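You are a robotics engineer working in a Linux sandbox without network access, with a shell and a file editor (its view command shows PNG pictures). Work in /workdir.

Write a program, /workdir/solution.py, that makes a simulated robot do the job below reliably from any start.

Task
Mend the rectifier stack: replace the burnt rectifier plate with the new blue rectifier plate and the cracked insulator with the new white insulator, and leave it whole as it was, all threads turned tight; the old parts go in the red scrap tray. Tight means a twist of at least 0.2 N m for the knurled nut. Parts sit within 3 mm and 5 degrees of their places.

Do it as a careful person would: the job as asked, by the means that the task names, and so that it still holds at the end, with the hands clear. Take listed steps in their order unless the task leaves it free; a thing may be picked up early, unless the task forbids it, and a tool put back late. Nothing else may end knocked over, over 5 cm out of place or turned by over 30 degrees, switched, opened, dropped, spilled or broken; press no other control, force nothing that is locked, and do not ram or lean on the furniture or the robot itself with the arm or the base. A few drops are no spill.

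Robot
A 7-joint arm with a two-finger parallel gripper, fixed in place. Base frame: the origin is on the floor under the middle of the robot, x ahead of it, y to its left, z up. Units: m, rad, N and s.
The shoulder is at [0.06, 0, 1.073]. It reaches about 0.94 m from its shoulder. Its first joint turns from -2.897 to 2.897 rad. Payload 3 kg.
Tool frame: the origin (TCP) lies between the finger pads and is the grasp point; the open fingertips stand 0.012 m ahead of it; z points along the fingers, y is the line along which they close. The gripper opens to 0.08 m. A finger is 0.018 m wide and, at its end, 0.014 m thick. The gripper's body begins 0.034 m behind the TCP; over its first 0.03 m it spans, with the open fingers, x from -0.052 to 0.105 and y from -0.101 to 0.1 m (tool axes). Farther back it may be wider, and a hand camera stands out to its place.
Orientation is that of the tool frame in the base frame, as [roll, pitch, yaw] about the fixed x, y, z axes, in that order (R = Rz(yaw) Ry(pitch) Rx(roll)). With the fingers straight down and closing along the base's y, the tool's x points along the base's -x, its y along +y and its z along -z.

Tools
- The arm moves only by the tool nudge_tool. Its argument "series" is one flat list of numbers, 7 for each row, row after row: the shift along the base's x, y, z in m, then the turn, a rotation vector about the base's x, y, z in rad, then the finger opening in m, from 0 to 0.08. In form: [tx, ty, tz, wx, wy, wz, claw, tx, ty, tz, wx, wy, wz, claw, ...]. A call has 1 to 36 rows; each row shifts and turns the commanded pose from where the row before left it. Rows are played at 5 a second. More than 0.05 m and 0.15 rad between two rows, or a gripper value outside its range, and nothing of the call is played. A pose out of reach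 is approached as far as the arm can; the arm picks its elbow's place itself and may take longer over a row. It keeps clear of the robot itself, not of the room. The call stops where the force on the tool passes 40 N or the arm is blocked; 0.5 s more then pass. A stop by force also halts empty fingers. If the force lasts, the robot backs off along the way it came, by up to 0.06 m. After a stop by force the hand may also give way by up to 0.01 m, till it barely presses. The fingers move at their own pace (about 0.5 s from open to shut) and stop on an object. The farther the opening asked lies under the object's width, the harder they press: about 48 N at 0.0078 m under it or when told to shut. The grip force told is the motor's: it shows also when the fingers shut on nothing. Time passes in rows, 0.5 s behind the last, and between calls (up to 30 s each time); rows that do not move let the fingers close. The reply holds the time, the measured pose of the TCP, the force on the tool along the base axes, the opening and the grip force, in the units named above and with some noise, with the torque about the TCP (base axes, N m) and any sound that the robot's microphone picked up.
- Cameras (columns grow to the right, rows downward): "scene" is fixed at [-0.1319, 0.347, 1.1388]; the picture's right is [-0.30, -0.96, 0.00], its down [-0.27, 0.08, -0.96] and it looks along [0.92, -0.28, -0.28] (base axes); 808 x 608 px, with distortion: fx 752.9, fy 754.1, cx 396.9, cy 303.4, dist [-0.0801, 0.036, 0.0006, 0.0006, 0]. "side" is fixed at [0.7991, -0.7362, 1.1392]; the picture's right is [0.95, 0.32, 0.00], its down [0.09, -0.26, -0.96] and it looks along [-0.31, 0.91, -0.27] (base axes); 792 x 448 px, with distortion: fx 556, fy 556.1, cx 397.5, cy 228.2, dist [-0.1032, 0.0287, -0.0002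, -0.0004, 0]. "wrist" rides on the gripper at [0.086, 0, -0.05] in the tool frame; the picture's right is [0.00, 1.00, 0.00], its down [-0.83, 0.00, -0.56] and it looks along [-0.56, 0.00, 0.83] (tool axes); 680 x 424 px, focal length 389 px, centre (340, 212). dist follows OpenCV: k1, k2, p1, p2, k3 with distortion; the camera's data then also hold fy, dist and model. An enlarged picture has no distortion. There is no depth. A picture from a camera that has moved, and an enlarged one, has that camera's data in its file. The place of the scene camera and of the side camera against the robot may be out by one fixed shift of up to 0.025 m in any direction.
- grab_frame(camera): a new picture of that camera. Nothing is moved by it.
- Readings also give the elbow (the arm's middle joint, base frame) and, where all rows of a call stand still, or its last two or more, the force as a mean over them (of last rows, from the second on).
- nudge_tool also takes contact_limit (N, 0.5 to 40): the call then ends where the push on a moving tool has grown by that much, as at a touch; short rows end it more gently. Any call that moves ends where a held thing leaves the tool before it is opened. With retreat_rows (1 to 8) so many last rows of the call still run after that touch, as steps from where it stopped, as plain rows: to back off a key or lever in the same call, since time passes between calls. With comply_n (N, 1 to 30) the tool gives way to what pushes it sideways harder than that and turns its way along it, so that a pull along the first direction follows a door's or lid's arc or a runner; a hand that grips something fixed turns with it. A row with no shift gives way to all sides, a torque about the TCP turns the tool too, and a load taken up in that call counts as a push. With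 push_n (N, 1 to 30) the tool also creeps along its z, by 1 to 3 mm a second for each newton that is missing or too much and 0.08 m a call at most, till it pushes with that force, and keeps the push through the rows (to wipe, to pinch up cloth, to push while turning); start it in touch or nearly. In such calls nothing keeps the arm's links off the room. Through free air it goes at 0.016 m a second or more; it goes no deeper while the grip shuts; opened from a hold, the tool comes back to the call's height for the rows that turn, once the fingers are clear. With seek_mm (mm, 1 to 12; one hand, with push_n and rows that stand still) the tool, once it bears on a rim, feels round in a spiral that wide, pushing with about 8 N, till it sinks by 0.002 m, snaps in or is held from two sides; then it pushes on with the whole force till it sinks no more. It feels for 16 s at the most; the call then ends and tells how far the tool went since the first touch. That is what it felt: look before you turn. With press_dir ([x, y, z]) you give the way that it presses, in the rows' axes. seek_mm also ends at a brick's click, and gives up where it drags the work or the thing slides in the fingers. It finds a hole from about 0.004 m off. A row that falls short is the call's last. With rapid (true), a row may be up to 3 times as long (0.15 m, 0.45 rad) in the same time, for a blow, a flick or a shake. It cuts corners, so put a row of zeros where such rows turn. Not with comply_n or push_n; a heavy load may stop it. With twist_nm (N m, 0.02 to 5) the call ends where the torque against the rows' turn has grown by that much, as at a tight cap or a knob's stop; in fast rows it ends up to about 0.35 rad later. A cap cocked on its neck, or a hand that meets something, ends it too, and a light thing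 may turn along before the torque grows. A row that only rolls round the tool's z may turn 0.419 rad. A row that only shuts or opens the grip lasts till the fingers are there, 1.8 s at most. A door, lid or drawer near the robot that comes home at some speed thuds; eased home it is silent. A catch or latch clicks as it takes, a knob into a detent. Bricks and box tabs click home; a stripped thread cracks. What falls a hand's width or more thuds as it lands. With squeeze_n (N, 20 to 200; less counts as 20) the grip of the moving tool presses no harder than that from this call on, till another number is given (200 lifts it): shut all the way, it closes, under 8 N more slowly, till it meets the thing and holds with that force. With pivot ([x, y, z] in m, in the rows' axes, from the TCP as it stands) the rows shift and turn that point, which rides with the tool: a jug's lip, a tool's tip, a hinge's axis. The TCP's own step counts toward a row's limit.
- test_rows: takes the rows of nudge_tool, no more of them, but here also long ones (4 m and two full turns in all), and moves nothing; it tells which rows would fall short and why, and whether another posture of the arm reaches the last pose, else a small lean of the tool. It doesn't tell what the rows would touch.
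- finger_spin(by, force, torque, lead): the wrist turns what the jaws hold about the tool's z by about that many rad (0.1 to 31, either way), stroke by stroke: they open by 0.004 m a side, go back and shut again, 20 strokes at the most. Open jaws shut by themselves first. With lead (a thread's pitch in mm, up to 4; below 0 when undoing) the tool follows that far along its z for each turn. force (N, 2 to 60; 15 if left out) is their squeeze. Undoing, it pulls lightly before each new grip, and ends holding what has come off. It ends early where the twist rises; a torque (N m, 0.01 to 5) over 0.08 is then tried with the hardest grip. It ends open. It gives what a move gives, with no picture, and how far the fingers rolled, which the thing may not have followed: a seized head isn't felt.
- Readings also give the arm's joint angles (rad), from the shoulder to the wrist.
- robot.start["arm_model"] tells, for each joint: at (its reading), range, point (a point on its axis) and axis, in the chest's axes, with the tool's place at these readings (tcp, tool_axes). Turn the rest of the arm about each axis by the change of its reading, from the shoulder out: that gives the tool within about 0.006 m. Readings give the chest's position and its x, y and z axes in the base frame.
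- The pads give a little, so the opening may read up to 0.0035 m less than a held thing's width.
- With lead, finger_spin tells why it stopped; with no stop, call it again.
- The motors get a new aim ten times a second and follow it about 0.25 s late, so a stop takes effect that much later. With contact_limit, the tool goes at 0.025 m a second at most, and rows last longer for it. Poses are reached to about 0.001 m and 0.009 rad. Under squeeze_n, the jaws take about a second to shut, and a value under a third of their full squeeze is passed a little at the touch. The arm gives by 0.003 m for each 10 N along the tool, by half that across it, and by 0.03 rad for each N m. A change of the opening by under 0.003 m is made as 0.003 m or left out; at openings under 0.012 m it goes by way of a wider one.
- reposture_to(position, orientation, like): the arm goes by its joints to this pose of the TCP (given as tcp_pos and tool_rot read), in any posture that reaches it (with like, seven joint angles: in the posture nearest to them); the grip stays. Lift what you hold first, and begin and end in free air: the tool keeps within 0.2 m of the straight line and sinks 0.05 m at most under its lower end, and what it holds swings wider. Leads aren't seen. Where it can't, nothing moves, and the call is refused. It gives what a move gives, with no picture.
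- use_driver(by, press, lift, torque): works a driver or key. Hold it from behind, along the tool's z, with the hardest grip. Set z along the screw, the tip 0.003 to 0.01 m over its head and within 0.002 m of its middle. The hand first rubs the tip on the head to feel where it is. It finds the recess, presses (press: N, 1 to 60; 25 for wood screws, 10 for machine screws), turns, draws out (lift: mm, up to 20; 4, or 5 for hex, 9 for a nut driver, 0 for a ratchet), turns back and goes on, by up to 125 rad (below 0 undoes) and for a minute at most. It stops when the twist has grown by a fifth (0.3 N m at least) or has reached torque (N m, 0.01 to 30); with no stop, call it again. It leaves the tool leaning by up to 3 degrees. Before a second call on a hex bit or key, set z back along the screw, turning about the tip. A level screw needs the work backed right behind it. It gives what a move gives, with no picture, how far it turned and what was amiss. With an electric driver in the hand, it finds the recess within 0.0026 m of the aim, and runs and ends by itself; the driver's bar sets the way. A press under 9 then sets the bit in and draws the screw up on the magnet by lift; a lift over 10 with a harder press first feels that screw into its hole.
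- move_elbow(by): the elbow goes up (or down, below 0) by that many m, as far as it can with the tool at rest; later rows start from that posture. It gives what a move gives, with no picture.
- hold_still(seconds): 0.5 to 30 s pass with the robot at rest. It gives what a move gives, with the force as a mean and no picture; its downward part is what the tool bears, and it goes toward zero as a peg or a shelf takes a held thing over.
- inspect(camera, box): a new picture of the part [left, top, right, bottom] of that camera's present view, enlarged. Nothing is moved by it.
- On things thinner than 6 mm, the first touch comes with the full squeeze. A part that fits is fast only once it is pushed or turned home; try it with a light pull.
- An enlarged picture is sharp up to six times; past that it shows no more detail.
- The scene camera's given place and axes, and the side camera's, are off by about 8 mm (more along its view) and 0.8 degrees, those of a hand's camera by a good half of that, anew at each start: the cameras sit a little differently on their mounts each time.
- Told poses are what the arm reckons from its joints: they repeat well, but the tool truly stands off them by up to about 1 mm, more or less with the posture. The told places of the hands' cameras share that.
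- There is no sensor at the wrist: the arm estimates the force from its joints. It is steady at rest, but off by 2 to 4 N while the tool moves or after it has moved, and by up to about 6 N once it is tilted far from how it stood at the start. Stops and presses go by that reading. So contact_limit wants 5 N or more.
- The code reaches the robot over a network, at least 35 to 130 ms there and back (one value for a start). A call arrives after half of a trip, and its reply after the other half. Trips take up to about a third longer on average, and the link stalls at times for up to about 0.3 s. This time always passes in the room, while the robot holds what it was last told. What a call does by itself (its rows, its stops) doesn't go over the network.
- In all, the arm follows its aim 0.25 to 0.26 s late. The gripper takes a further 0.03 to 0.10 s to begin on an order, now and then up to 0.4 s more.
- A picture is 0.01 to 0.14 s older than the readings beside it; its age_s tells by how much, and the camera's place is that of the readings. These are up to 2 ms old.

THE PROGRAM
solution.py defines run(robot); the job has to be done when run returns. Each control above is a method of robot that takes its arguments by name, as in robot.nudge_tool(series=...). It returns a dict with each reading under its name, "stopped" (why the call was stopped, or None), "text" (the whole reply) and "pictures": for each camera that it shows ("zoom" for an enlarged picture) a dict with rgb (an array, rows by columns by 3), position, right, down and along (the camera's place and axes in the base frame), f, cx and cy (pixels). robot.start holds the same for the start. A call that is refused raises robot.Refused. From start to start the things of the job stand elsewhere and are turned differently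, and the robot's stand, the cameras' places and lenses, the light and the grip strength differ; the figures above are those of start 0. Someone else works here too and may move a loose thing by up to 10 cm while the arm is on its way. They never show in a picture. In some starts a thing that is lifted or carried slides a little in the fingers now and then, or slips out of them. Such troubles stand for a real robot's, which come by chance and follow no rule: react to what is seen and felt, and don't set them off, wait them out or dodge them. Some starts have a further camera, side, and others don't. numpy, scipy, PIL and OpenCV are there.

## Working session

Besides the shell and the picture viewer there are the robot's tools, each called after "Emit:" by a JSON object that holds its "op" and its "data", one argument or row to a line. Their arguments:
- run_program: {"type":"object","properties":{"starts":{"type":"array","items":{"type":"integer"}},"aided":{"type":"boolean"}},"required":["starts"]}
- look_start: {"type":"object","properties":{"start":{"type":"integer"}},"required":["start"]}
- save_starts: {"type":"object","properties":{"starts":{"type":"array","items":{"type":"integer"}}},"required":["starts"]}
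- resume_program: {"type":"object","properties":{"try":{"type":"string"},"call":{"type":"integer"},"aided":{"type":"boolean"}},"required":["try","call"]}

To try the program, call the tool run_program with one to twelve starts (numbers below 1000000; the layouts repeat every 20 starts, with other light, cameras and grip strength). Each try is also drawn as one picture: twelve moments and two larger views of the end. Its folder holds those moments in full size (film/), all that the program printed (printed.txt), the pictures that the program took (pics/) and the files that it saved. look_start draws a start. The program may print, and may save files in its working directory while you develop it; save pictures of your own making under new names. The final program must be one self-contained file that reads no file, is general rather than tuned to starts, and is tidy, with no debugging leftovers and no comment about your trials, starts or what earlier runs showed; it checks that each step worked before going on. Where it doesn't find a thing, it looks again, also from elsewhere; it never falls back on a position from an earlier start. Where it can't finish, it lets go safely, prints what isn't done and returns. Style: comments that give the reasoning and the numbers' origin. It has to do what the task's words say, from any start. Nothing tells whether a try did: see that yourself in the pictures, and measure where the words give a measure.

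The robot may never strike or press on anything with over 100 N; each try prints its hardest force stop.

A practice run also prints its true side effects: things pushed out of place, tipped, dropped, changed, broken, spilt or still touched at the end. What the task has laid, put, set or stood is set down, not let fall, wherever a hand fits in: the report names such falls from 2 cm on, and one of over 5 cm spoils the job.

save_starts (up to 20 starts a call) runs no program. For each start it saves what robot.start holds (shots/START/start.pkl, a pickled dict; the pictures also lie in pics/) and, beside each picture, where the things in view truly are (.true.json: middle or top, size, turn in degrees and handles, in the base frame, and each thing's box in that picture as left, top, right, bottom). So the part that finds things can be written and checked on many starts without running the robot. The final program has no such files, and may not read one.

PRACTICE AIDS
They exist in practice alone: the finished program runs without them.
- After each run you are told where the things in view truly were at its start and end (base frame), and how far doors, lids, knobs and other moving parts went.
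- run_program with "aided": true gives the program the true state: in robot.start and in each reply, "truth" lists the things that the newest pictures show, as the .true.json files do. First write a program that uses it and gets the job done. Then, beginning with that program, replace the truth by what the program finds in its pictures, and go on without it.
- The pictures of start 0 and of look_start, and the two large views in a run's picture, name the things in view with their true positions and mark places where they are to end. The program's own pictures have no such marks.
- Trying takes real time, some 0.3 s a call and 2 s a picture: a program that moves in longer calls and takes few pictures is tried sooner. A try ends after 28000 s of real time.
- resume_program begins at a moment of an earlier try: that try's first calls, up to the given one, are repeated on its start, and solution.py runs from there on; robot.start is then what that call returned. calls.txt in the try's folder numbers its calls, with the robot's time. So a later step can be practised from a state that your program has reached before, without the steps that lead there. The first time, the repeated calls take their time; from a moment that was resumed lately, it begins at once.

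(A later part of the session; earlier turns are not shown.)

```bash
cd /workdir && cat src/b_vision.py
```

```text
# ------------------------------------------------------------------------------------------------
# Pictures
# ------------------------------------------------------------------------------------------------

def tint(rgb):
    """Log red/green, log blue/green and half the log brightness. Light and colour cast only add a
    constant to these; the 8 grey levels keep the grain of dark pixels from counting."""
    log = np.log(np.asarray(rgb, np.float32) + 8)
    return np.stack([log[..., 0] - log[..., 1], log[..., 2] - log[..., 1], log[..., 1] / 2], -1)


class View:
    """A picture and its camera. mount corrects the told pose: shift and turn in the camera's axes."""

    def __init__(self, picture, mount=np.zeros(6)):
        told = Rotation.from_matrix(np.array([picture[k] for k in ("right", "down", "along")]).T)
        self.picture, self.mount = picture, mount
        self.rgb = np.asarray(picture["rgb"])
        self.size = np.array(self.rgb.shape[1::-1])
        self.place = np.array(picture["position"]) + told.apply(mount[:3])
        self.axes = (told * Rotation.from_rotvec(mount[3:])).as_matrix()
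        self.focal = np.array([picture["f"], picture.get("fy") or picture["f"]], float)
        self.centre = np.array([picture["cx"], picture["cy"]]) - 0.5  # told from the pixel's corner
        self.k1, self.k2 = (0, 0) if picture.get("dist") is None else picture["dist"][:2]

    def shrunk(self, factor):
        scaled = {key: self.picture[key] * factor for key in ("f", "fy", "cx", "cy") if self.picture.get(key)}
        rgb = cv2.resize(self.rgb, None, fx=factor, fy=factor, interpolation=cv2.INTER_AREA)
        return View({**self.picture, **scaled, "rgb": rgb}, self.mount)

    def bulge(self, xy):
        r2 = np.minimum((xy ** 2).sum(-1, keepdims=True), 1.0)
        return 1 + self.k1 * r2 + self.k2 * r2 ** 2

    def project(self, points):
        local = (points - self.place) @ self.axes
        xy = local[..., :2] / np.maximum(local[..., 2:], MM)
        return xy * self.bulge(xy) * self.focal + self.centre

    def rays(self, pixels):
        seen = xy = (pixels - self.centre) / self.focal
        for _ in range(3):
            xy = seen / self.bulge(xy)
        return unit(np.concatenate([xy, np.ones_like(xy[..., :1])], -1) @ self.axes.T)

    def slide_to(self, points, z):
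        """The points at height z that look the same from here."""
        sight = points - self.place
        return self.place + sight * (z - self.place[2]) / np.minimum(sight[..., 2:], -MM)

    def shows(self, points):
        pixels = self.project(points)
        return ((pixels >= 0) & (pixels <= self.size - 1)).all(-1)

    def sample(self, layer, grid):
        return cv2.remap(layer, self.project(grid).astype(np.float32), None, cv2.INTER_LINEAR,
                         borderMode=cv2.BORDER_REPLICATE)

    @cached_property
    def tints(self):
        return tint(cv2.GaussianBlur(self.rgb, (0, 0), 1.0))

    @cached_property
    def edges(self):
        return edge_field(self.rgb)

    def edge_match(self, points, tangents):
        """For each point: near 1 on an edge along its tangent, near -1 on one across, and 0 where
        there is none or the picture has ended."""
        pixels = self.project(points)
        step = unit(self.project(points + 0.1 * MM * tangents) - pixels)
        field = map_coordinates(self.edges, np.moveaxis(pixels[..., ::-1], -1, 0), order=1)
        return (field * (step[..., 1] + 1j * step[..., 0]) ** 2).real


def edge_field(rgb):
    """Edges as complex numbers. The angle is doubled, so it does not matter which side is darker;
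    the size levels off at 1 well above the grain (2.5 grey levels a pixel)."""
    smooth = cv2.GaussianBlur(rgb.astype(np.float32), (0, 0), 1.2)
    slope = (cv2.Sobel(smooth, -1, 1, 0) + 1j * cv2.Sobel(smooth, -1, 0, 1)) / 8
    strength = np.sqrt((abs(slope) ** 2).sum(-1)) + 1e-6
    return (slope ** 2).sum(-1) / strength / (strength + 2.5)


def sketch_stack(steepness):
    """The whole stack as seen from a direction whose sine of elevation is steepness: offsets to the
    right and up from the middle of its top plate, 3 mm apart, and the tints there."""
    teal, steel, soot = (62, 112, 120), (120, 100, 78), (38, 27, 21)
    copper, brass, beige = (95, 40, 14), (140, 90, 18), (105, 78, 52)
    drums = [(10.5, 28, 36, (80, 52, 12))]  # radius, foot and top in millimetres, colour
    for foot, rim, face in ((36, teal, steel), (53, teal, steel), (70, soot, soot), (87, teal, steel)):
        drums += [(27, foot + 6, foot + 9, rim), (20, foot + 9, foot + 9, face),
                  (11, foot + 9, foot + 20, copper)]
    drums[-1:] = [(10.5, 96, 104, brass), (15, 104, 112, beige), (12.3, 117, 127, brass)]
    canvas = np.zeros((140, 60, 3), np.uint8)
    for radius, foot, top, colour in drums:
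        for z in range(foot, top + 1):
            middle = (30, 60 - (z - 96) * np.sqrt(1 - steepness ** 2))
            cv2.ellipse(canvas, (middle, (2 * radius, 2 * radius * steepness), 0), colour, -1)
    rows, columns = 3 * np.array(np.nonzero(canvas[::3, ::3].any(-1)))
    return np.stack([columns - 30, 60 - rows], -1) * MM, tint(canvas[rows, columns])


def spot_stack(view, seen_from=None):
    """Where the stack's top plate roughly is, and how well the sketch correlates there.

    seen_from, another camera's place and its guess, keeps the search within 5 cm of that line of
    sight, away from the stacks drawn on the leaflet."""
    red = view.tints[..., 0]
    teal = (red < 0) & (cv2.morphologyEx(-red, cv2.MORPH_TOPHAT, np.ones((25, 25))) > 0.3)
    rows, columns = np.nonzero(cv2.dilate(teal.astype(np.uint8), np.ones((51, 51)))[::2, ::2])
    if not len(rows):
        return None, 0.0
    ahead = view.place + view.rays(2.0 * np.stack([columns, rows], -1))
    # Work benches are 0.65 to 0.85 m high.
    points = np.vstack([view.slide_to(ahead, z + PLATE_TOPS[-1]) for z in np.arange(0.65, 0.86, 0.02)])
    if seen_from:
        place, guess = seen_from
        points = points[np.linalg.norm(np.cross(points - place, unit(guess - place)), axis=1) < 0.05]
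    twelfths = np.round(12 * unit(view.place - points)[:, 2])
    found = [(None, 0.0)]
    for twelfth in np.unique(twelfths[twelfths > 0]):
        offsets, model = sketch_stack(twelfth / 12)
        model = unit((model - model.mean(0)).ravel())
        alike = points[twelfths == twelfth]
        for batch in np.array_split(alike, len(alike) // 2000 + 1):
            sight = unit(batch - view.place)
            right = unit(np.cross(sight, UP))
            pixels = view.project(batch)[:, None]
            spans = view.project(batch[:, None] + MM * np.stack([right, np.cross(right, sight)], 1))
            spots = (pixels + offsets / MM @ (spans - pixels)).astype(np.float32)
            seen = cv2.remap(view.tints, spots, None, cv2.INTER_NEAREST, borderMode=cv2.BORDER_REPLICATE)
            seen = (seen - seen.mean(1, keepdims=True)).reshape(len(batch), -1)
            # The added variance keeps plain patches from correlating by chance.
            scores = seen @ model / np.sqrt((seen ** 2).sum(1) + 0.01 * len(offsets))
            found.append((batch[scores.argmax()], scores.max()))
    return best(found)


def calibrate(pictures, marks):
    """The hand camera's mount error, and the places of the features that gave it.

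    The camera sits some 4 mm off its told place, while a part has 0.35 mm of play on the stud. The
    right correction is the one that makes the two rays to each matched feature cross. Far features
    hardly tell a shift from a turn, so marks, pairs of a picture and the pixel of one near point,
    count tenfold."""
    sift = cv2.SIFT_create(2000, contrastThreshold=0.02, enable_precise_upscale=True)
    features = [sift.detectAndCompute(cv2.cvtColor(p["rgb"], cv2.COLOR_RGB2GRAY), None) for p in pictures]
    usable = [i for i, (keys, _) in enumerate(features) if len(keys) > 1]
    pairs = []
    for i, j in itertools.combinations(usable, 2):
        matches = [a for a, b in cv2.BFMatcher().knnMatch(features[i][1], features[j][1], k=2)
                   if a.distance < 0.7 * b.distance]
        pixels = [(features[i][0][m.queryIdx].pt, features[j][0][m.trainIdx].pt) for m in matches]
        pairs.append((i, j, np.reshape(pixels, (-1, 2, 2))))

    def misses(mount):
        views = [View(p, mount) for p in pictures]
        for i, j, pixels in pairs:
            a, b = views[i].rays(pixels[:, 0]), views[j].rays(pixels[:, 1])
            normals = np.cross([a, b], unit(views[j].place - views[i].place))
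            yield views[i].focal[0] * (normals[0] * b).sum(1) / np.sqrt((normals ** 2).sum((0, 2)))

    def mark_misses(mount):
        views = [View(picture, mount) for picture, _ in marks]
        rays = np.array([view.rays(pixel) for view, (_, pixel) in zip(views, marks)])
        places = np.array([view.place for view in views])
        return 10 * pictures[0]["f"] * (unit(meet(places, rays)[0] - places) - rays)

    mount = np.zeros(6)
    for gate in (30, 4, 1):  # in pixels: false matches drop out as the fit gets better
        pairs = [(i, j, pixels[abs(miss) < gate]) for (i, j, pixels), miss in zip(pairs, misses(mount))]
        if sum(len(pixels) for _, _, pixels in pairs) < 60:
            raise Mishap("too few features are in view to calibrate the hand camera")
        mount = least_squares(lambda m: np.concatenate(list(misses(m))), mount, loss="cauchy",
                              f_scale=gate / 4, x_scale=3 * MM).x
    if marks:
        mount = least_squares(lambda m: np.concatenate([*misses(m), *mark_misses(m)]), mount, x_scale=3 * MM).x
    dbg("mount", mount * 1e3, np.concatenate(list(misses(mount))).std())  #DBG
    views = [View(p, mount) for p in pictures]
    return mount, np.array([meet([views[i].place, views[j].place], [views[i].rays(a), views[j].rays(b)])[0]
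                            for i, j, pixels in pairs for a, b in pixels])


def find_slope(points):
    """The steep plane that most of the points lie in (a point and the upward normal), or None."""
    best, most = None, 40  # fewer points than that may share a plane by chance
    if len(points) > most:
        for a, b, c in np.random.default_rng(0).choice(points, (500, 3)):
            normal = np.cross(b - a, c - a)
            if np.linalg.norm(normal) > 1e-4:
                normal = unit(normal) * np.sign(normal[2])
                count = (abs((points - a) @ normal) < 2 * MM).sum()
                if count > most and normal[2] < 0.9:
                    best, most = (a, normal), count
    return best


def find_rings(view, shape, centre, reach):
    """Places at centre's height, within reach of it, that show the circles of the shape's top; the
    most distinct one comes first."""
    cell = max(0.3 * MM, 0.7 * np.linalg.norm(centre - view.place) / view.focal[0])
    around = level_grid(np.zeros(3), shape.radius + 2 * cell, cell)
    margin = len(around) // 2
    grid = level_grid(centre, reach + margin * cell, cell)
    field = edge_field(view.sample(view.rgb, grid)) * view.shows(grid)
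    circles = [np.clip(1 - abs(apart(around, 0) - r) / cell, 0, 1) for r in shape.circles]
    model = np.mean([c / c.sum() for c in circles], 0) * np.exp(2j * np.arctan2(around[..., 1], around[..., 0]))
    match = sum(cv2.matchTemplate(half(field).astype(np.float32), half(model).astype(np.float32), cv2.TM_CCORR)
                for half in (np.real, np.imag))
    return peaks(grid[margin:-margin, margin:-margin], match, 0.1, margin)


def find_colour(view, hue, wood, centre, reach):
    """Likewise the places whose hue, over some 8 mm, is nearer to the one given than to the bench's."""
    grid = level_grid(centre, reach, MM)
    off = np.linalg.norm(view.sample(view.tints, grid)[..., :2] - wood - hue, axis=-1) / np.linalg.norm(hue)
    like = np.maximum(1 - off, 0) * view.shows(grid)
    # Taking off the wider surroundings leaves only patches as small as a part.
    return peaks(grid, cv2.GaussianBlur(like, (0, 0), 4) - cv2.GaussianBlur(like, (0, 0), 25), 0.2, 25)


def peaks(grid, scores, least, span):
    """The places that score highest within span cells and over least, the best one first."""
    highest = (scores == cv2.dilate(scores, np.ones((span, span)))) & (scores > least)
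    return grid[highest][np.argsort(-scores[highest])]


def outline(view, shape, top, axis=UP):
    """The shape's circles where the camera can see them: offsets from top, tangents and weights.
    A silhouette counts twice as much as a crease between two faces that both show."""
    turn, out = tipped(axis), circle(64)
    radii, heights = shape.profile.T[..., None, None]
    offsets = radii[1:-1] * out + heights[1:-1] * UP
    normals = np.diff(radii, axis=0) * UP - np.diff(heights, axis=0) * out
    sight = unit((view.place - top) @ turn - offsets)
    faces = sum((n * sight).sum(-1) > 0 for n in (normals[:-1], normals[1:]))
    offsets, sight, faces = (each[faces > 0] for each in (offsets, sight, faces))
    # A point is hidden if its line of sight cuts one of the body's slices, which are 1 mm apart.
    depths = np.arange(MM, shape.height - MM / 2, MM)[:, None]
    ways = -(depths + offsets[:, 2]) / sight[:, 2]
    inside = apart(offsets + ways[..., None] * sight, 0) < np.where(depths < shape.rim, shape.radius, shape.hub)
    seen = ~(inside & (ways > 0)).any(0)
    tangents = unit(np.cross(UP, offsets[seen]))
    weights = np.linalg.norm(np.cross(tangents, sight[seen]), axis=1) / faces[seen]
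    offsets = offsets[seen]
    if abs(axis[2]) < 0.9:  # on its side, the rim's two straight flanks count too, and the nut's flutes
        towards = out @ unit(at_height(sight.mean(0), 0))
        flanks = shape.radius * out[(towards > -0.05) & ((towards < 0.05) | (shape is NUT))]
        lines = np.vstack([flanks - share * shape.rim * UP for share in (0.25, 0.5, 0.75)])
        offsets, tangents = np.vstack([offsets, lines]), np.vstack([tangents, np.tile(UP, (len(lines), 1))])
        weights = np.append(weights, np.full(len(lines), 0.25 * weights.sum() / len(lines)))
    return offsets @ turn.T, tangents @ turn.T, weights


def best_outline(view, shape, tops, axis=UP):
    """The one of these nearby places where the shape's outline lies best on edges, and its match.
    Up to half of the outline may lie outside the picture without lowering that."""
    tops = np.reshape(tops, (-1, 3))
    offsets, tangents, weights = outline(view, shape, tops.mean(0), axis)
    shown = max(weights @ view.shows(tops.mean(0) + offsets), weights.sum() / 2)
    match = view.edge_match(tops[:, None] + offsets, tangents) @ weights / shown
    return tops[match.argmax()], match.max()


def best(fits):
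    """Of results that end in their match, the one that matches best."""
    return max(fits, key=lambda fit: fit[-1])


def climb(match, count):
    """The nearest peak of a function of count numbers, scaled like millimetres, and its height."""
    simplex = np.vstack([np.zeros(count), 0.2 * np.eye(count)])
    found = minimize(lambda x: -match(x), simplex[0], method="Nelder-Mead",
                     options={"initial_simplex": simplex, "xatol": 0.01, "fatol": 1e-3})
    return found.x, -found.fun


# An outline matches by 0.5 to 0.85 where the thing is, and by under 0.3 on anything else.
SEEN = 0.36


def fit_level(view, shape, guess, reach=0.0, axis=UP):
    """The top of a shape that lies at the height of guess, and its outline's match."""
    rings = find_rings(view, shape, guess, reach)[:2] if reach else []
    top, _ = best(best_outline(view, shape, level_grid(start, 1.2 * MM, 0.2 * MM), axis) for start in (guess, *rings))
    shift, match = climb(lambda x: best_outline(view, shape, top + MM * np.append(x, 0), axis)[1], 2)
    return top + MM * np.append(shift, 0), match


def fit_held(view, shape, guess, hinge):
    """The top of a shape in the fingers, its tilt about the line between the pads, and its match.
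    Its distance follows from the size it appears in."""
    top, _ = best(fit_level(view, shape, guess - slide * MM * UP, 8 * MM) for slide in np.arange(-1.5, 7, 1.5))
    # A unit of each of the four numbers moves the outline by about a millimetre.
    shifts = MM * np.array([[1, 0, 0], [0, 1, 0], 0.07 / shape.radius * unit(top - view.place)])
    turn = MM / shape.radius
    x, match = climb(lambda x: best_outline(view, shape, top + x[:3] @ shifts,
                                            unit(UP + x[3] * turn * np.cross(hinge, UP)))[1], 4)
    return top + x[:3] @ shifts, np.arctan(x[3] * turn), match


def fit_fallen(view, shape, guess, ground):
    """The top, axis and match of a shape that lies on the ground at any tilt, near the line of sight
    to guess. By itself a part rests flat, on its side or (the nut) on the edges of rim and hub, so
    other tilts have to match better."""
    rests = np.radians([0, 50, 90, 180])

    def match(picture, places, axis):
        half, tilt = axis * shape.height / 2, np.arccos(axis[2])
        top, score = best_outline(picture, shape, view.slide_to(places, ground + shape.depth(tilt) - half[2]) + half, axis)
        return top - half, axis, score - min(0.6 * abs(rests - tilt).min(), 0.1)

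    def refine(picture, middle, axis):
        tips = MM / shape.radius * tipped(axis).T[:2]  # two ways across the axis

        def moved(x):
            return match(picture, middle + MM * np.append(x[:2], 0), unit(axis + x[2:] @ tips))
        return moved(climb(lambda x: moved(x)[2], 4)[0])

    # At half a millimetre a pixel, the edges are as wide as the steps of the first search.
    coarse = view.shrunk(min(np.linalg.norm(guess - view.place) / view.focal[0] / (0.5 * MM), 1))
    places, fits = level_grid(guess, 0.8 * shape.radius, 1.4 * MM), []
    for tilt in np.radians(range(0, 181 if shape.hub else 91, 15)):
        axes = np.sin(tilt) * circle(round(23 * np.sin(tilt)) + 1) + np.cos(tilt) * UP
        for sector in np.array_split(axes, len(axes) // 8 + 1):
            fit = best(match(coarse, places, axis) for axis in sector)
            fits.append(refine(view, *refine(coarse, *fit[:2])[:2]))
    middle, axis, score = best(fits)
    return middle + axis * shape.height / 2, axis, score


def fit_yaw(views, boxes, origin):
    """The yaw about origin at which the top edges of the boxes match best, and that match."""
    points, tangents = [], []
    for left, right, front, back, top in boxes:
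        corners = np.array([[left, front, top], [right, front, top], [right, back, top], [left, back, top]])
        for a, b in zip(corners, np.roll(corners, 1, 0)):
            along = np.linspace(a, b, round(apart(a, b) / MM))[1:-1]
            points += list(along)
            tangents += [unit(b - a)] * len(along)
    yaws = np.radians(np.arange(-180, 180, 0.25))
    points, tangents = np.array(points), np.array(tangents)
    match = [np.mean([view.edge_match(origin + points @ axes, tangents @ axes) for view in views])
             for axes in map(facing, yaws)]
    return yaws[np.argmax(match)], max(match)


def find_tray(view, centre, wood):
    """The middle and yaw of the red tray on the bench round centre, or None unless all of it shows."""
    cell, height = 1.5 * MM, TRAY_WALLS[0, 4]
    grid = level_grid(centre + UP * height / 2, 0.4, cell)
    shown = view.shows(grid)
    red = shown & (view.sample(view.tints, grid)[..., 0] - wood[0] > 0.5)  # the tray is 1.1 redder
    red = cv2.morphologyEx(red.astype(np.uint8), cv2.MORPH_OPEN, np.ones((3, 3)))
    border = cv2.dilate((~shown).astype(np.uint8), np.ones((3, 3)))
    for contour in cv2.findContours(red, cv2.RETR_EXTERNAL, cv2.CHAIN_APPROX_NONE)[0]:
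        middle, sides, angle = cv2.minAreaRect(contour)
        cut_off = border[contour[:, 0, 1], contour[:, 0, 0]].sum() > 10
        if not cut_off and 0.09 < min(sides) * cell < 0.135 and 0.15 < max(sides) * cell < 0.2:
            dbg("tray", np.array(sides) * cell)  #DBG
            middle = grid[0, 0] + np.append(middle, 0) * cell
            yaw = np.radians(angle + (0 if sides[0] > sides[1] else 90))
            # Seen at a slant, the far rim sticks out more than the near foot; take that off.
            corners = np.array(list(itertools.product(TRAY_FLOOR[:2], TRAY_FLOOR[2:4], (-height / 2, height / 2))))
            seen = (view.slide_to(middle + corners @ facing(yaw), middle[2]) - middle) @ facing(yaw).T
            return at_height(middle - (seen.min(0) + seen.max(0)) / 2 @ facing(yaw), centre[2]), yaw
    return None
```

```bash
cd /workdir && sed -n 1,330p src/d_job.py
```

```text
# ------------------------------------------------------------------------------------------------
# What is where
# ------------------------------------------------------------------------------------------------

class Bench:
    """Looks at the bench and keeps what it has seen."""

    def __init__(self, robot, arm, camera):
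        self.robot, self.arm, self.camera = robot, arm, camera
        teal, brass = (-0.85, 0.47), (0.13, -0.92)
        self.nut = Part("knurled nut", NUT, NUT_TOP, brass)
        self.cracked = Part("cracked insulator", INSULATOR, 111.3 * MM, (-0.04, 0.05))
        self.lug = Part("red terminal lug", SPACER, 103.3 * MM, brass)
        self.plate = Part("upper blue plate", BLUE_PLATE, PLATE_TOPS[2], teal)
        self.spacer = Part("copper spacer", SPACER, 86.3 * MM, (0.46, -0.55))
        self.burnt = Part("burnt plate", BURNT_PLATE, PLATE_TOPS[1], (-0.03, 0.22))
        self.new_plate = Part("new blue plate", BLUE_PLATE, self.burnt.seat, teal, stacked=False)
        self.white = Part("white insulator", INSULATOR, self.cracked.seat, (-0.18, 0.24), stacked=False)
        self.parts = [self.nut, self.cracked, self.lug, self.plate, self.spacer, self.burnt,
                      self.new_plate, self.white]
        self.stud = None  # where the stud's axis meets the bench top
        self.yaw = None  # the direction from the unit's front to its back
        self.lug_turn = None  # the lug's yaw against the unit's, as it was found
        self.leaflet = None  # a point on it and its normal
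        self.tray = None  # its middle and yaw
        self.wood = None  # the bench top's hue
        self.overview = None  # the newest picture of the whole place

    @property
    def clear(self):
        """The TCP's height at which the longest held part, the nut, passes over the stud even after
        it has slid down to the fingertips."""
        return self.stud[2] + STUD_TOP + FINGERTIP + NUT.height + 5 * MM

    def travel(self, pos, yaw, lean=0.0):
        """Goes to a pose at or above the clear height, rising straight up first."""
        if self.arm.pos[2] < self.clear - 3 * MM:
            self.arm.shift(UP * (self.clear - self.arm.pos[2]))
        self.arm.go(self.arm.within_reach(pos, yaw, lean), yaw, lean)

    def look_down_on(self, point, yaw):
        """A picture centred on point from shoulder height, which is above all on the bench. The
        camera is 0.086 m behind and 0.05 m above the TCP and looks 0.68 m ahead for each m down."""
        height = self.arm.shoulder[2]
        pos = at_height(point + heading(yaw) * (0.086 - 0.68 * (height + 0.05 - point[2])), height)
        if self.stud is None:
            self.arm.go(self.arm.within_reach(pos, yaw), yaw)
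        else:
            self.travel(pos, yaw)
        return self.camera.look()

    # ---- The first survey

    def glimpses(self):
        """Wide pictures that may show the stack: the fixed cameras', then a sweep of the hand's."""
        for name in self.robot.start["pictures"]:
            if name != "wrist":
                yield View(self.robot.grab_frame(camera=name)["pictures"][name])
        for bearing in (0.0, 0.8, -0.8):
            self.arm.go(self.arm.shoulder + 0.45 * heading(bearing), bearing)
            yield self.camera.look()

    def survey(self):
        for glimpse in self.glimpses():
            try:
                views = self.measure_stack(glimpse)
                break
            except Mishap as mishap:
                print(f"Looking for the stack again: {mishap}.")
        else:
            raise Unfinished("the rectifier stack was not found")
        # The bench top is what most of the ground round the unit shows.
        ground = level_grid(self.stud - 0.08 * heading(self.yaw), 0.13, 5 * MM)
        self.wood = np.median(np.vstack([v.sample(v.tints, ground)[v.shows(ground)] for v in views[:2]]), 0)[:2]
        dbg("wood", self.wood)  #DBG
        self.locate_tray()
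        for part in (self.new_plate, self.white):
            self.search(part)

    def measure_stack(self, glimpse):
        """Closes in on the stack from a wide picture, calibrates the hand camera on the way and
        measures the unit. Returns the hand's wide views."""
        guess, likeness = spot_stack(glimpse)
        dbg("glimpse", guess, likeness)  #DBG
        if likeness < 0.4:
            raise Mishap("nothing in the picture looks like it")
        line = glimpse.place, guess
        views, pixels = [], []
        for turn in (-0.2, 0.8):
            view = self.look_down_on(guess, self.arm.bearing(guess) + turn)
            guess, likeness = spot_stack(view, line)
            dbg("spot", guess, likeness)  #DBG
            if likeness < 0.4:
                raise Mishap("the hand camera does not show it")
            views.append(view)
            pixels.append(view.project(guess))

        def nut_by_sketch():
            plate, miss = meet([v.place for v in views[:2]], [v.rays(p) for v, p in zip(views, pixels)])
            dbg("sketch", plate, miss)  #DBG
            if miss > 0.015:
                raise Mishap("two pictures show it in different places")
            return plate + UP * (NUT_TOP - PLATE_TOPS[-1])

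        # Turning the hand shows the mount's sideways error, leaning it the error along the fingers.
        top, close_ups = nut_by_sketch(), []
        for turn, lean in ((2.0, 0.3), (1.2, 0.0), (0.4, -0.35), (-0.5, 0.0)):
            yaw = self.arm.bearing(top) + turn
            pos = top + 0.085 * UP + 0.13 * lean * heading(yaw)
            self.arm.go(self.arm.within_reach(pos, yaw, lean), yaw, lean)
            views.append(self.camera.look())
            close_ups.append(self.camera.zoom(top - 0.015 * UP, 0.05))
        marks = []
        for reach in (0.012, 0.005):
            self.camera.mount, features = calibrate([view.picture for view in views], marks)
            views, close_ups = ([View(v.picture, self.camera.mount) for v in some] for some in (views, close_ups))
            fits = [fit_level(view, NUT, top if marks else nut_by_sketch(), reach) for view in close_ups]
            marks = [(view.picture, view.project(point)) for view, (point, _) in zip(close_ups, fits)]
            top, miss = meet([v.place for v in close_ups], [p - v.place for v, (p, _) in zip(close_ups, fits)])
            dbg("nut", top, miss * 1e3, [f[1] for f in fits])  #DBG
            if miss > 3 * MM or np.median([match for _, match in fits]) < SEEN:
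                raise Mishap("the nut does not show clearly")
        self.stud = top - NUT_TOP * UP
        self.yaw, match = fit_yaw(views, (UNIT_BASE, TRANSFORMER), self.stud)
        dbg("unit yaw", np.degrees(self.yaw), match)  #DBG
        self.lug.yaw, match = fit_yaw(close_ups, (LUG_SLEEVE, LUG_NECK), self.stud + self.lug.seat * UP)
        dbg("lug yaw", np.degrees(self.lug.yaw), match)  #DBG
        self.lug_turn = wrap(self.lug.yaw - self.yaw)
        # The leaflet's drawings give most of the features that lie above the bench.
        self.leaflet = find_slope(features[(features[:, 2] > self.stud[2] + 0.01) & (apart(features, top) < 0.35)])
        dbg("leaflet", self.leaflet and (facing(self.yaw) @ self.leaflet[1], (self.stud - self.leaflet[0]) @ self.leaflet[1]))  #DBG
        return views

    # ---- Finding things again

    def vantages(self):
        """Pictures of the place round the unit: from its front, then from further and further aside."""
        for right, back, turn in ((0, -0.05, 0), (-0.15, -0.03, 0.3), (0.15, -0.03, -0.3), (-0.1, -0.2, 0),
                                  (0.15, -0.2, 0), (-0.05, 0.03, -1.2), (0.05, 0.03, 1.2)):
            view = self.look_down_on(self.stud + [right, back, 0] @ facing(self.yaw), self.yaw + turn)
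            if not (right or turn):
                self.overview = view
            yield view

    def locate_tray(self):
        for view in self.vantages():
            tray = find_tray(view, self.stud, self.wood)
            if tray:
                self.tray = tray
                dbg("tray at", self.tray[0], np.degrees(self.tray[1]))  #DBG
                return
        raise Unfinished("the red scrap tray was not found")

    def visit_stack(self):
        """Measures the stud's place anew, since the unit stands loose, and returns the close-up.
        From 2 cm beyond the stud and 4.5 cm above it, the camera sees it past any held part."""
        for wide in (False, True, True):
            if wide:
                view = self.look_down_on(self.stud, self.yaw)
                plate, _ = best(fit_level(view, PLATE_RIM, self.stud + z * UP, 0.12) for z in PLATE_TOPS)
                self.yaw, _ = fit_yaw([view], (UNIT_BASE, TRANSFORMER), at_height(plate, self.stud[2]))
            else:
                plate = self.stud
            tip = at_height(plate, self.stud[2] + STUD_TOP)
            self.travel(tip + 0.02 * heading(self.yaw) + 0.045 * UP, self.yaw)
            view = self.camera.zoom(tip - 0.018 * UP, 0.042)
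            axis, match = best(fit_level(view, PLATE_RIM, tip + (z - STUD_TOP) * UP, 0.03) for z in PLATE_TOPS)
            dbg("stack plate", (axis - self.stud) * 1e3, match)  #DBG
            # Stray arcs match a bare rim by up to 0.4, the whole rim by over 0.5.
            if match > 0.45 and apart(axis, tip) < 8 * MM:
                tip, match = fit_level(view, STUD_END, at_height(axis, tip[2]))
                dbg("stack tip", (tip - self.stud) * 1e3, match)  #DBG
                self.stud = at_height(tip if match > SEEN and apart(tip, axis) < MM and not self.nut.stacked else axis, self.stud[2])
                return view
        raise Unfinished("the stack is no longer to be seen")

    def on_stud(self, part, view):
        """The part's top if the close-up shows it on the stud, at its seat or higher, else None.
        The camera looks at a slant, so with the axis known the picture gives the height."""
        aside = np.arange(-0.6, 0.7, 0.3)[:, None] * MM * facing(self.yaw)[0]
        heights = np.arange(part.seat - 2 * MM, STUD_TOP + part.shape.height + MM, 0.25 * MM)
        top, _ = best(best_outline(view, part.shape, self.stud + z * UP + aside) for z in heights)
        top, match = fit_level(view, part.shape, top)
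        dbg("on stud", part.name, (top - self.stud - part.seat * UP) * 1e3, match, self.hue(view, part.shape, top))  #DBG
        part.stacked = match > SEEN
        if part.stacked and part is self.lug:
            part.yaw, match = fit_yaw([view], (LUG_SLEEVE, LUG_NECK), top)
            dbg("lug yaw", np.degrees(part.yaw), match)  #DBG
        return top if part.stacked else None

    def hue(self, view, shape, top, axis=UP):
        """The colour of a part, 3 mm inside its rim, against that of the bench."""
        rings = (shape.radius - 3 * MM) * circle(32) - np.linspace(0, shape.rim, 3)[:, None, None] * UP
        return np.median(view.sample(view.tints, top + rings @ tipped(axis).T), (0, 1))[:2] - self.wood

    def has_colour(self, part, view, top, axis=UP):
        return np.linalg.norm(self.hue(view, part.shape, top, axis) - part.hue) < 0.55

    def unclaimed(self, part, view, point):
        """Whether what shows at that point is neither another part, nor the unit, nor the leaflet."""
        taken = any(apart(other.top, point) < 0.012 for other in self.loose(but=part))
        return not taken and self.room(np.linspace(point, view.place, 80)[1:], part) > -3 * MM

    def confirm(self, part, guess, may_have_fallen=True):
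        """Whether a close-up from where the hand is shows the part lying near guess; notes how it lies."""
        shape, ground = part.shape, self.ground(guess)
        view = self.camera.zoom(guess, 0.045)
        guess = view.slide_to(guess, ground + shape.height)
        top, match = fit_level(view, shape, guess, 0.03)
        dbg("confirm", part.name, top, (top - guess) * 1e3, match, self.hue(view, part.shape, top))  #DBG
        fits = [(top, UP, match)] if match > SEEN else []
        if may_have_fallen and match < 0.58:  # an upturned nut matches the upright outline by up to 0.53
            patch = [*find_colour(view, part.hue, self.wood, guess, 0.04), guess][0]
            top, axis, match = fit_fallen(view, shape, patch, ground)
            dbg("fallen", top, axis, match, self.hue(view, part.shape, top, axis))  #DBG
            if axis[2] < LEVEL and match > 0.45:  # with so many poses to choose from, chance gives 0.4
                fits.append((top, axis, match))
        fits = [fit for fit in fits if self.has_colour(part, view, *fit[:2]) and self.unclaimed(part, view, fit[0])]
        if fits:
            part.top, part.axis, _ = best(fits)
            if part is self.lug:
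                part.yaw, match = fit_yaw([view], (LUG_SLEEVE, LUG_NECK), part.top)
                dbg("lug yaw", np.degrees(part.yaw), match)  #DBG
        return bool(fits)

    def revisit(self, part, yaw):
        """Whether the part still lies where it was, as seen from above it at the camera's slant."""
        self.travel(at_height(part.top, self.clear), yaw)
        return self.confirm(part, part.top - np.multiply(part.axis, part.shape.height / 2))

    def search(self, part):
        """Looks all round the unit for the part lying flat, and then for a patch of its colour."""
        part.top = None
        centre = self.stud + part.shape.height * UP
        for fallen in (False, True):
            for view in self.vantages():
                if fallen:
                    guesses = find_colour(view, part.hue, self.wood, centre, 0.4)[:40]
                else:
                    rings = find_rings(view, part.shape, centre, 0.4)[:40]
                    guesses = [ring for ring in rings if self.has_colour(part, view, ring)]
                guesses = [self.resting(view, guess, part.shape) for guess in guesses]
                for guess in [guess for guess in guesses if self.unclaimed(part, view, guess)][:3]:
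                    if self.confirm(part, guess, fallen):
                        return
        raise Unfinished(f"the {part.name} was not found")

    def not_in_tray(self):
        """Those of the old parts that a new look does not show in the tray."""
        self.locate_tray()
        for part in (self.cracked, self.burnt):
            if not self.revisit(part, self.yaw):
                self.search(part)
            if beside(TRAY_FLOOR, facing(self.tray[1]) @ (part.top - self.tray[0])) > 0:
                yield part

    # ---- Room for the hand

    def loose(self, but=None):
        return [part for part in self.parts if part.top is not None and part is not but]

    def ground(self, point):
        """The height of what a part at that place lies on."""
        supports = [(self.stud, self.yaw, box) for box in (UNIT_BASE, TRANSFORMER, COIL)] + [(*self.tray, TRAY_FLOOR)]
        return self.stud[2] + max([box[4] for origin, yaw, box in supports
                                   if beside(box, facing(yaw) @ (point - origin)) < 0], default=0.0)

    def resting(self, view, point, shape):
        """The first place on the line of sight to point at which the top of a lying part can be."""
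        line = view.slide_to(point, self.stud[2] + shape.height + np.arange(COIL[4], 0, -MM)[:, None])
        return next((place for place in line if place[2] <= self.ground(place) + shape.height), point)

    def obstacles(self, part):
        """What the hand must keep off while it handles the part: origin, yaw and boxes of each."""
        yield self.stud, self.yaw, [UNIT_BASE, TRANSFORMER, COIL] + ([] if part.stacked else [PLATES, STUD])
        yield *self.tray, TRAY_WALLS
        for other in self.loose(but=part):
            r = other.shape.radius
            if other is self.lug:
                yield other.top, other.yaw, [(-r, r, LUG_SLEEVE[2], r, 0)]
            else:
                yield other.top, self.tray[1], [(-r, r, -r / 2, r / 2, 0), (-r / 2, r / 2, -r, r, 0),
                                                (-0.8 * r, 0.8 * r, -0.8 * r, 0.8 * r, 0)]

    def room(self, points, part):
        """The least distance from each set of points to the things on the bench. Heights are known
        about four times as well as places, so a gap above a thing counts fourfold."""
        gaps = np.where(points[..., 2] < self.stud[2] - 0.1 * MM, -np.inf, np.inf)
        if self.leaflet:
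            gaps = np.minimum(gaps, (points - self.leaflet[0]) @ self.leaflet[1])
        for origin, yaw, boxes in self.obstacles(part):
            local = (points - origin) @ facing(yaw).T
            for box in boxes:
                gaps = np.minimum(gaps, np.maximum(beside(box, local), 4 * (local[..., 2] - box[4])))
        return gaps.min(-1)

    def bare(self, view, spots, radius, sheen=0.0):
        """For each spot, whether the picture shows nothing but bench top within radius of it. sheen
        is how far the hue of a whole spot may be off, as it is when seen against the light."""
        disc = level_grid(np.zeros(3), radius, 4 * MM)
        points = spots[:, None] + disc[apart(disc, 0) <= radius]
        hues = view.sample(view.tints, points)[..., :2]
        usual = self.wood + np.clip(np.median(hues, 1, keepdims=True) - self.wood, -sheen, sheen)
        return ((np.linalg.norm(hues - usual, axis=-1) < 0.25) & view.shows(points)).mean(1) > 0.98


# ------------------------------------------------------------------------------------------------
# The job
# ------------------------------------------------------------------------------------------------

# The burnt plate's disc lies 47 mm under the stud's end, more than the fingers are long. Leaning by
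# 35 degrees takes the palm past the stud.
DEEP_LEAN = 0.61
# Beyond the first of these leans the camera would meet the bench, and beyond the last the wrist.
LEANS = np.array([-0.46, -0.3, 0.0, 0.15, 0.3, 0.45, DEEP_LEAN, 0.75, 0.84])
RELEASE = 5 * MM  # the fingers open this much to let go; the gripper may leave out less than 3 mm
TWIST = 0.3  # N m: the task's 0.2 and the torque reading's error


def grip_offset(part, yaw, lean):
    """From the top of a part to the TCP that grips it. The fingers' middle line crosses the part's
    axis 2 mm under the rim's upper end (half way along a rim that lies on its side), and their lowest
    corner stays 1 mm above the ground. Taken by the very tips, a fallen part lets the hand lean far."""
    shape, tilt = part.shape, part.tilt(yaw)
    inset = shape.rim / 2 - (shape.rim / 2 - 2 * MM) * np.cos(tilt)
    depth = min(shape.depth(tilt) - inset * np.cos(tilt) - MM, 10 * MM)
    beyond = (depth - 5.5 * MM * abs(np.sin(lean))) / np.cos(lean)  # a fingertip is 11 mm wide
    if part.fallen:
        beyond = min(beyond, 4.5 * MM)
    return hand(yaw, lean).apply(UP) * (beyond - FINGERTIP) - np.multiply(part.axis, inset)
```

```bash
cd /workdir && sed -n 331,800p src/d_job.py
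```

```text
class Job:
    def __init__(self, robot):
        self.arm = Arm(robot)
        self.camera = HandCamera(robot, self.arm)
        self.bench = bench = Bench(robot, self.arm, self.camera)
        self.lean = 0.0  # of the hand, when the part in it is level
        self.held = None  # the top of that part in the tool's axes
        self.failed_grips = []  # yaw and lean of the vain attempts at the present part
        self.moves = [(bench.nut, self.park), (bench.cracked, self.scrap), (bench.lug, self.park),
                      (bench.plate, self.park), (bench.spacer, self.park), (bench.burnt, self.scrap)]
        self.moves += [(part, self.stack) for part in (bench.new_plate, bench.spacer, bench.plate, bench.lug,
                                                       bench.white, bench.nut)]

    def mend(self):
        if self.bench.stud is None:  #DBG
            self.bench.survey()  #DEDENT
        while self.moves:
            checkpoint(self)  #DBG
            self.move(*self.moves[0])
            self.moves.pop(0)
            if not self.moves:
                self.moves = [(part, self.scrap) for part in self.bench.not_in_tray()]
        self.bench.look_down_on(self.bench.stud, self.bench.yaw)  # leaves the hand well clear

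    def move(self, part, put):
        """Takes the part and puts it somewhere. If it has fallen over, or lies too cramped for the
        upright grip that the stud needs, it is first laid down and taken up anew until it lies right."""
        for _ in range(12):
            try:
                self.pick(part, put)
                if put == self.scrap or (put == self.stack and abs(self.lean) < 0.01):
                    return put(part)
                self.park(part)
                if put == self.park and not part.fallen:
                    return None
            except Mishap as mishap:
                print(f"Trying the {part.name} again: {mishap}.")
                self.free_hand(part)
        raise Unfinished(f"the {part.name} could not be put in its place")

    def free_hand(self, part):
        """After a mishap: a part that is still held is set down, and the hand rises."""
        if self.arm.held_width and not part.stacked:
            try:
                self.park(part)
            except Mishap as mishap:
                print(f"While setting the {part.name} down: {mishap}.")
        self.let_go(part)

    def let_go(self, part):
        self.arm.open(max(2 * part.shape.radius, self.arm.reading["grip_width"]) + RELEASE)
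        if part.stacked:
            self.arm.feel_to(self.bench.clear, step=5 * MM)
        else:
            self.arm.shift(UP * max(self.bench.clear - self.arm.pos[2], 0), step=0.02)

    def give_up(self):
        """Says what is left to do, and lowers a part that is still held onto whatever is below it."""
        for part, put in self.moves:
            print(f"Not done: {put.__name__} the {part.name}.")
        if self.arm.held_width:
            with suppress(Mishap):
                self.arm.feel_to(self.bench.stud[2], step=5 * MM)
            self.let_go(self.moves[0][0])

    # ---- Taking a part

    def find(self, part):
        """The part's top: where it was last seen, else on the stud, else anywhere round the unit."""
        bench = self.bench
        if part.top is None:
            top = bench.on_stud(part, bench.visit_stack())
            if part.stacked:
                return top
        elif bench.revisit(part, bench.yaw):
            return part.top
        bench.search(part)
        bench.revisit(part, self.arm.yaw)  # tells better how it lies than a look from straight above
        return part.top

    def grip_pose(self, part, top, wanted_lean):
        """The hand's yaw, lean and opening for gripping the part. The merit of a pose is counted in
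        millimetres of room round the hand, of which 12 are plenty."""
        if abs(part.axis[2]) < LEVEL:  # the fingers close along its level diameter, or turn it that way
            yaws = [(np.arctan2(part.axis[1], part.axis[0]) + side + turn, 30 * abs(turn))
                    for side in (0, np.pi) for turn in np.linspace(-0.6, 0.6, 9)]
        elif part is self.bench.lug:  # further round, they would meet its tab
            yaws = [(part.yaw + turn, abs(turn)) for turn in np.linspace(-0.55, 0.55, 23)]
        else:
            yaws = [(self.bench.yaw + turn, abs(turn)) for turn in np.linspace(-np.pi, np.pi, 49)]
        options = []
        for spare, lean in itertools.product((12, 5), [wanted_lean] if part.stacked else LEANS):
            opening = 2 * part.shape.radius + spare * MM
            points = hand_points(opening)
            for yaw, cost in yaws:
                pos = top + grip_offset(part, yaw, lean)
                room = self.bench.room(pos + hand(yaw, lean).apply(points), part) / MM
                if room > -3 and self.arm.reaches(pos, yaw, lean):  # places are known to about 3 mm
                    level = wrap(lean - part.tilt(yaw))
                    cost += 12 * abs(level - wanted_lean)
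                    cost += 60 * abs(level - np.clip(level, LEANS[0], LEANS[-1]))  # it cannot be set down level
                    cost += 40 * sum(abs(wrap(yaw - y)) + abs(lean - tried) < 0.5 for y, tried in self.failed_grips)
                    cost += 100 * (room < 2)  # the last resort, as the fingers may touch something
                    options.append((yaw, lean, opening, min(room, 12) + spare - cost))
        if not options:
            raise Unfinished(f"the hand cannot get at the {part.name}")
        dbg("grip pose", part.name, wrap(best(options)[0] - self.bench.yaw), best(options)[1:])  #DBG
        return best(options)[:3]

    def pick(self, part, put):
        arm, bench = self.arm, self.bench
        if put == self.scrap:
            bench.locate_tray()
        top = self.find(part)
        deep = part.stacked and top[2] + grip_offset(part, 0.0, 0.0)[2] + PALM < bench.stud[2] + STUD_TOP - 2 * MM
        yaw, lean, arm.claw = self.grip_pose(part, top, DEEP_LEAN if deep else 0.0)
        self.failed_grips.append((yaw, lean))  # until it has worked
        offset = grip_offset(part, yaw, lean)
        bench.travel(at_height(top + offset, bench.clear + (0.01 if part.stacked else 0)), yaw, lean)
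        if not part.stacked:
            # A last look from close by, in case it was moved while the arm was on its way.
            arm.descend(top + offset + 0.045 * UP)
            top, match = fit_level(self.camera.zoom(top, 0.045), part.shape, top, 4 * MM, part.axis)
            dbg("last look", part.name, top, (top - part.top) * 1e3, match)  #DBG
            if match < SEEN or apart(part.top, top) > 4 * MM:
                self.failed_grips.clear()
                raise Mishap("it is no longer where it was")
        pos = top + offset
        arm.centre(pos, MM)
        arm.descend(pos + 4 * MM, step=3 * MM)
        arm.feel_to(pos[2], over=pos)
        if arm.pos[2] > pos[2] + 2.5 * MM:
            raise Mishap("something is in the fingers' way")
        arm.centre(pos, 0.6 * MM)
        if part is bench.nut and part.stacked:
            self.unscrew()
            top = arm.pos - offset
        arm.grip(2 * part.shape.radius)
        self.held, self.lean = arm.rot.inv().apply(top - arm.pos), wrap(lean - part.tilt(yaw))
        part.top, part.axis = None, UP
        self.failed_grips.clear()
        if part.stacked and not arm.feel_to(bench.clear, step=5 * MM):
            raise Mishap("it jams on the stud")
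        part.stacked = False

    def check_hold(self, part):
        """Measures how the part lies in the fingers. Its height is known best from the grip; only
        where the picture disagrees with that has it slid, and height and tilt are fitted too."""
        arm = self.arm
        guess = arm.pos + arm.rot.apply(self.held)
        view = self.camera.zoom(guess, 0.034 if part is self.bench.lug else 0.024)
        top, match = fit_level(view, part.shape, guess, 3 * MM)
        free_top, tilt, free_match = fit_held(view, part.shape, guess, arm.rot.apply([0, 1, 0]))
        dbg("in hand", part.name, facing(arm.yaw) @ (top - guess) * 1e3, match, facing(arm.yaw) @ (free_top - guess) * 1e3, "tilt", np.degrees(tilt), free_match)  #DBG
        if abs((top - guess) @ heading(arm.yaw)) > 1.2 * MM or match < max(SEEN, free_match - 0.12):
            if free_match < SEEN or np.linalg.norm(free_top - guess) > 0.45 * part.shape.height or abs(tilt) > 0.1:
                raise Mishap("it has shifted in the fingers")
            top, self.lean = free_top, arm.lean - tilt
        self.held = arm.rot.inv().apply(top - arm.pos)
        if part is self.bench.lug:
            part.yaw, match = fit_yaw([view], (LUG_SLEEVE, LUG_NECK), top)
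            dbg("lug yaw in hand", np.degrees(wrap(part.yaw - arm.yaw)), match)  #DBG

    # ---- Laying a part aside

    def landing(self, part, yaw, lean):
        """From the spot that the held part is set down on to the TCP."""
        return part.shape.depth(lean - self.lean) * UP - hand(yaw, lean).apply(self.held)

    def room_at(self, part, spots, yaw, lean, opening):
        """The room round the hand and the held part at each of the spots; none where it is too far."""
        offset = self.landing(part, yaw, lean)
        rim = part.shape.radius * circle(24)
        points = np.vstack([offset + hand(yaw, lean).apply(hand_points(opening)), rim, rim / 2])
        room = np.full(len(spots), -np.inf)
        near = self.arm.reaches(spots + offset, yaw, lean)
        if near.any():
            room[near] = self.bench.room(spots[near, None] + points, part)
        return room

    def set_down(self, part, spot, yaw, lean):
        """Lowers the held part until it bears, lets go and looks whether it lies there."""
        arm = self.arm
        pos = spot + self.landing(part, yaw, lean)
        self.bench.travel(at_height(pos, self.bench.clear), yaw, lean)
        arm.descend(pos + 0.025 * UP)
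        if arm.feel_to(pos[2] + 6 * MM, over=pos, step=3 * MM):
            arm.feel_to(pos[2] - 4 * MM, step=MM)
        if arm.pos[2] > pos[2] + FINGERTIP:  # more than it can have slid down in the fingers
            raise Mishap("something is in the way under it")
        part.top = spot + part.shape.height * UP
        self.let_go(part)
        if not self.bench.revisit(part, self.bench.yaw):
            raise Mishap("it does not lie where it was set down")

    def park(self, part):
        """Sets the part down on bare bench near the unit, with room to take it up again."""
        arm, bench = self.arm, self.bench
        radius = max(part.shape.radius, -LUG_SLEEVE[2] if part is bench.lug else 0) + 0.015
        leans = [lean for lean in (self.lean, *LEANS)
                 if (self.landing(part, 0, lean) + hand(0, lean).apply(hand_points(0)))[:, 2].min() > 0]
        lean = min(leans, key=lambda lean: abs(lean - self.lean), default=0.0)
        grid = level_grid(bench.stud, 0.3, 0.01)
        spots = grid.reshape(-1, 3)
        for view in itertools.chain([bench.overview], bench.vantages()):
            free = bench.bare(view, spots, radius + 0.01) & (bench.room(spots[:, None] + radius * circle(24), part) > 0.012)
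            # The best spot is near the stud and has 3 cm more of bare bench all round it.
            spare = 0.01 * distance_transform_edt(free.reshape(grid.shape[:2])).ravel()
            merit = 2 * np.minimum(spare, 0.03) - apart(spots, bench.stud)
            for yaw in bench.yaw + np.radians(sorted(range(-180, 180, 45), key=abs)):
                roomy = self.room_at(part, spots[free], yaw, lean, 2 * part.shape.radius + 12 * MM) > 0.012
                if roomy.any():
                    spot, _ = best(zip(spots[free][roomy], merit[free][roomy]))
                    dbg("park", part.name, facing(bench.yaw) @ (spot - bench.stud), roomy.sum(), yaw - bench.yaw, lean, self.lean)  #DBG
                    # A leaning hand has to go beyond the spot to see it past the part.
                    bench.travel(at_height(spot + 0.09 * lean * heading(yaw), bench.clear), yaw, lean)
                    if bench.bare(self.camera.look(), spot[None], radius, sheen=0.2)[0]:
                        return self.set_down(part, spot, yaw, lean)
                    free &= apart(spots, spot) > radius
        raise Unfinished(f"there is no free place for the {part.name}")

    def tray_place(self, part):
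        """The spot in the tray and the hand's yaw and lean with the most room (10 mm are plenty). A
        leaning hand reaches further; the part then touches down with its edge and settles flat."""
        bench = self.bench
        middle, tray_yaw = bench.tray
        spots = level_grid(TRAY_FLOOR[4] * UP, TRAY_FLOOR[3], 5 * MM).reshape(-1, 3)
        spots = spots[beside(TRAY_FLOOR, spots) < -part.shape.radius - 5 * MM]
        if bench.burnt.stacked:  # the insulator leaves the middle to the plate
            merit = 0.3 * abs(spots[:, 1])
        else:  # in a cramped tray, the fingers may have to stop at the height of the other part
            spots = np.vstack([spots, spots + 10 * MM * UP])
            merit = -0.5 * spots[:, 2]
        spots = middle + spots @ facing(tray_yaw)
        free = np.min([apart(spots, other.top) - other.shape.radius for other in bench.loose()], 0) - part.shape.radius
        options = []
        for turn, lean in itertools.product(np.radians(range(-180, 180, 15)), LEANS[abs(LEANS - self.lean) < 0.7]):
            room = np.minimum(self.room_at(part, spots, bench.yaw + turn, lean, 2 * part.shape.radius + RELEASE), free)
            score = np.minimum(room, 10 * MM) + merit - 8 * MM * abs(lean - self.lean) - 0.3 * MM * abs(turn)
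            options += [(spots[i], bench.yaw + turn, lean, score[i]) for i in np.flatnonzero(room > MM)]
        if not options:
            raise Mishap("the hand finds no room in the tray")
        dbg("tray place", part.name, facing(bench.yaw) @ (best(options)[0] - middle) * 1e3, wrap(best(options)[1] - bench.yaw), best(options)[2:])  #DBG
        return best(options)[:3]

    def scrap(self, part):
        self.set_down(part, *self.tray_place(part))

    # ---- Building the stack

    def stack(self, part):
        arm, bench = self.arm, self.bench
        bench.visit_stack()
        for _ in range(2):
            self.check_hold(part)
            yaw = arm.yaw + wrap(bench.yaw + bench.lug_turn - part.yaw) if part is bench.lug else bench.yaw
            seated = bench.stud + part.seat * UP - hand(yaw, self.lean).apply(self.held)  # the TCP's place
            if abs(wrap(yaw - arm.yaw)) < 0.05:
                break
            arm.go(arm.pos, yaw, self.lean)
        # The TCP's heights with the part's foot at the stud's two steps.
        at_tip = seated[2] + STUD_TOP - part.seat + part.shape.height
        at_sleeve = at_tip - STUD_END.height
        arm.go(at_height(seated, at_tip + 12 * MM), yaw, self.lean)
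        if not arm.feel_to(at_tip + 2 * MM, over=seated, stage=5 * MM):
            raise Mishap("it meets the stud too early")
        if part is bench.nut:
            self.screw_on(seated)
        else:
            self.slide_on(seated, at_sleeve)
        part.stacked = True
        self.let_go(part)
        top = bench.on_stud(part, bench.visit_stack())
        if top is None or top[2] > bench.stud[2] + part.seat + 1.8 * MM:
            raise Mishap("it does not sit in its place")
        if part is bench.lug and abs(wrap(bench.yaw + bench.lug_turn - part.yaw)) > np.radians(2.5):
            raise Mishap("its tab does not point the way it did")

    def slide_on(self, seated, at_sleeve):
        arm = self.arm
        lowest = max(seated[2] - 3 * MM, self.bench.stud[2] + STUD_TOP - PALM + MM)
        arm.feel_to(at_sleeve + 1.5 * MM, over=seated, stage=4.4 * MM)
        arm.centre(seated, 0.45 * MM)
        if not arm.feel_to(at_sleeve - 4 * MM):
            self.camera.zoom(arm.pos, 0.024)  #DBG
            arm.play([np.zeros(6)] * 3, push_n=6, seek_mm=2)
            if arm.pos[2] > at_sleeve - 1.5 * MM:
                raise Mishap("it does not go onto the stud")
        if arm.pos[2] > lowest + 7 * MM:
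            arm.feel_to(lowest + 6 * MM, step=3 * MM)
        arm.feel_to(lowest)

    # ---- The nut

    def unscrew(self):
        """Turns the nut off; the fingers only stay shut once it has come off its thread."""
        turned = 0.0
        while turned < 1.5 * NUT_TURNS * TURN:
            turned += max(self.arm.spin(-2 * TURN), 1.0)
            if self.arm.reading["grip_width"] < 2 * NUT.radius + MM:
                return
        raise Mishap("it does not come off its thread")

    def screw_on(self, seated):
        """Sets the nut on the stud's end, where its plain hub holds it, and turns it tight. The last
        stretches are short, as fingers that slip round it for long walk the loose unit away."""
        arm, nut = self.arm, self.bench.nut
        started = seated[2] + NUT_TURNS * PITCH + 2.5 * MM
        arm.centre(seated, 0.45 * MM)
        arm.feel_to(seated[2], step=MM)
        if arm.pos[2] > started:
            arm.play([np.zeros(6)] * 3, push_n=6, seek_mm=2)
            if arm.pos[2] > started:
                raise Mishap("it does not go onto the stud")
        nut.stacked = True
        slid = self.held[2] - grip_offset(nut, 0.0, 0.0)[2]
        if slid > 2 * MM:  # the twist wants the whole knurl between the pads
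            arm.open(2 * NUT.radius + RELEASE)
            arm.feel_to(arm.pos[2] - slid, over=seated)
        dbg("nut left", (arm.pos[2] - seated[2]) * 1e3)  #DBG
        left, reached = NUT_TURNS * TURN, 0
        while reached < 2:  # tight is the full twist twice running
            if left < -1.5 * TURN:
                raise Mishap(f"it does not take a twist of {TWIST} N m")
            left -= max(arm.spin(np.clip(left - TURN / 4, TURN / 3, 2 * TURN), torque=TWIST), 1.0)
            reached = reached + 1 if "torque asked" in (arm.reading["stopped"] or "") else 0
            truth(self, "nut", "red t")  #DBG


def run(robot):
    job = Job(robot)
    try:
        job.mend()
        print("The stack is mended and both old parts lie in the scrap tray.")
    except (Unfinished, Mishap, robot.Refused) as trouble:
        print(f"Stopped: {trouble}.")
        job.give_up()
```

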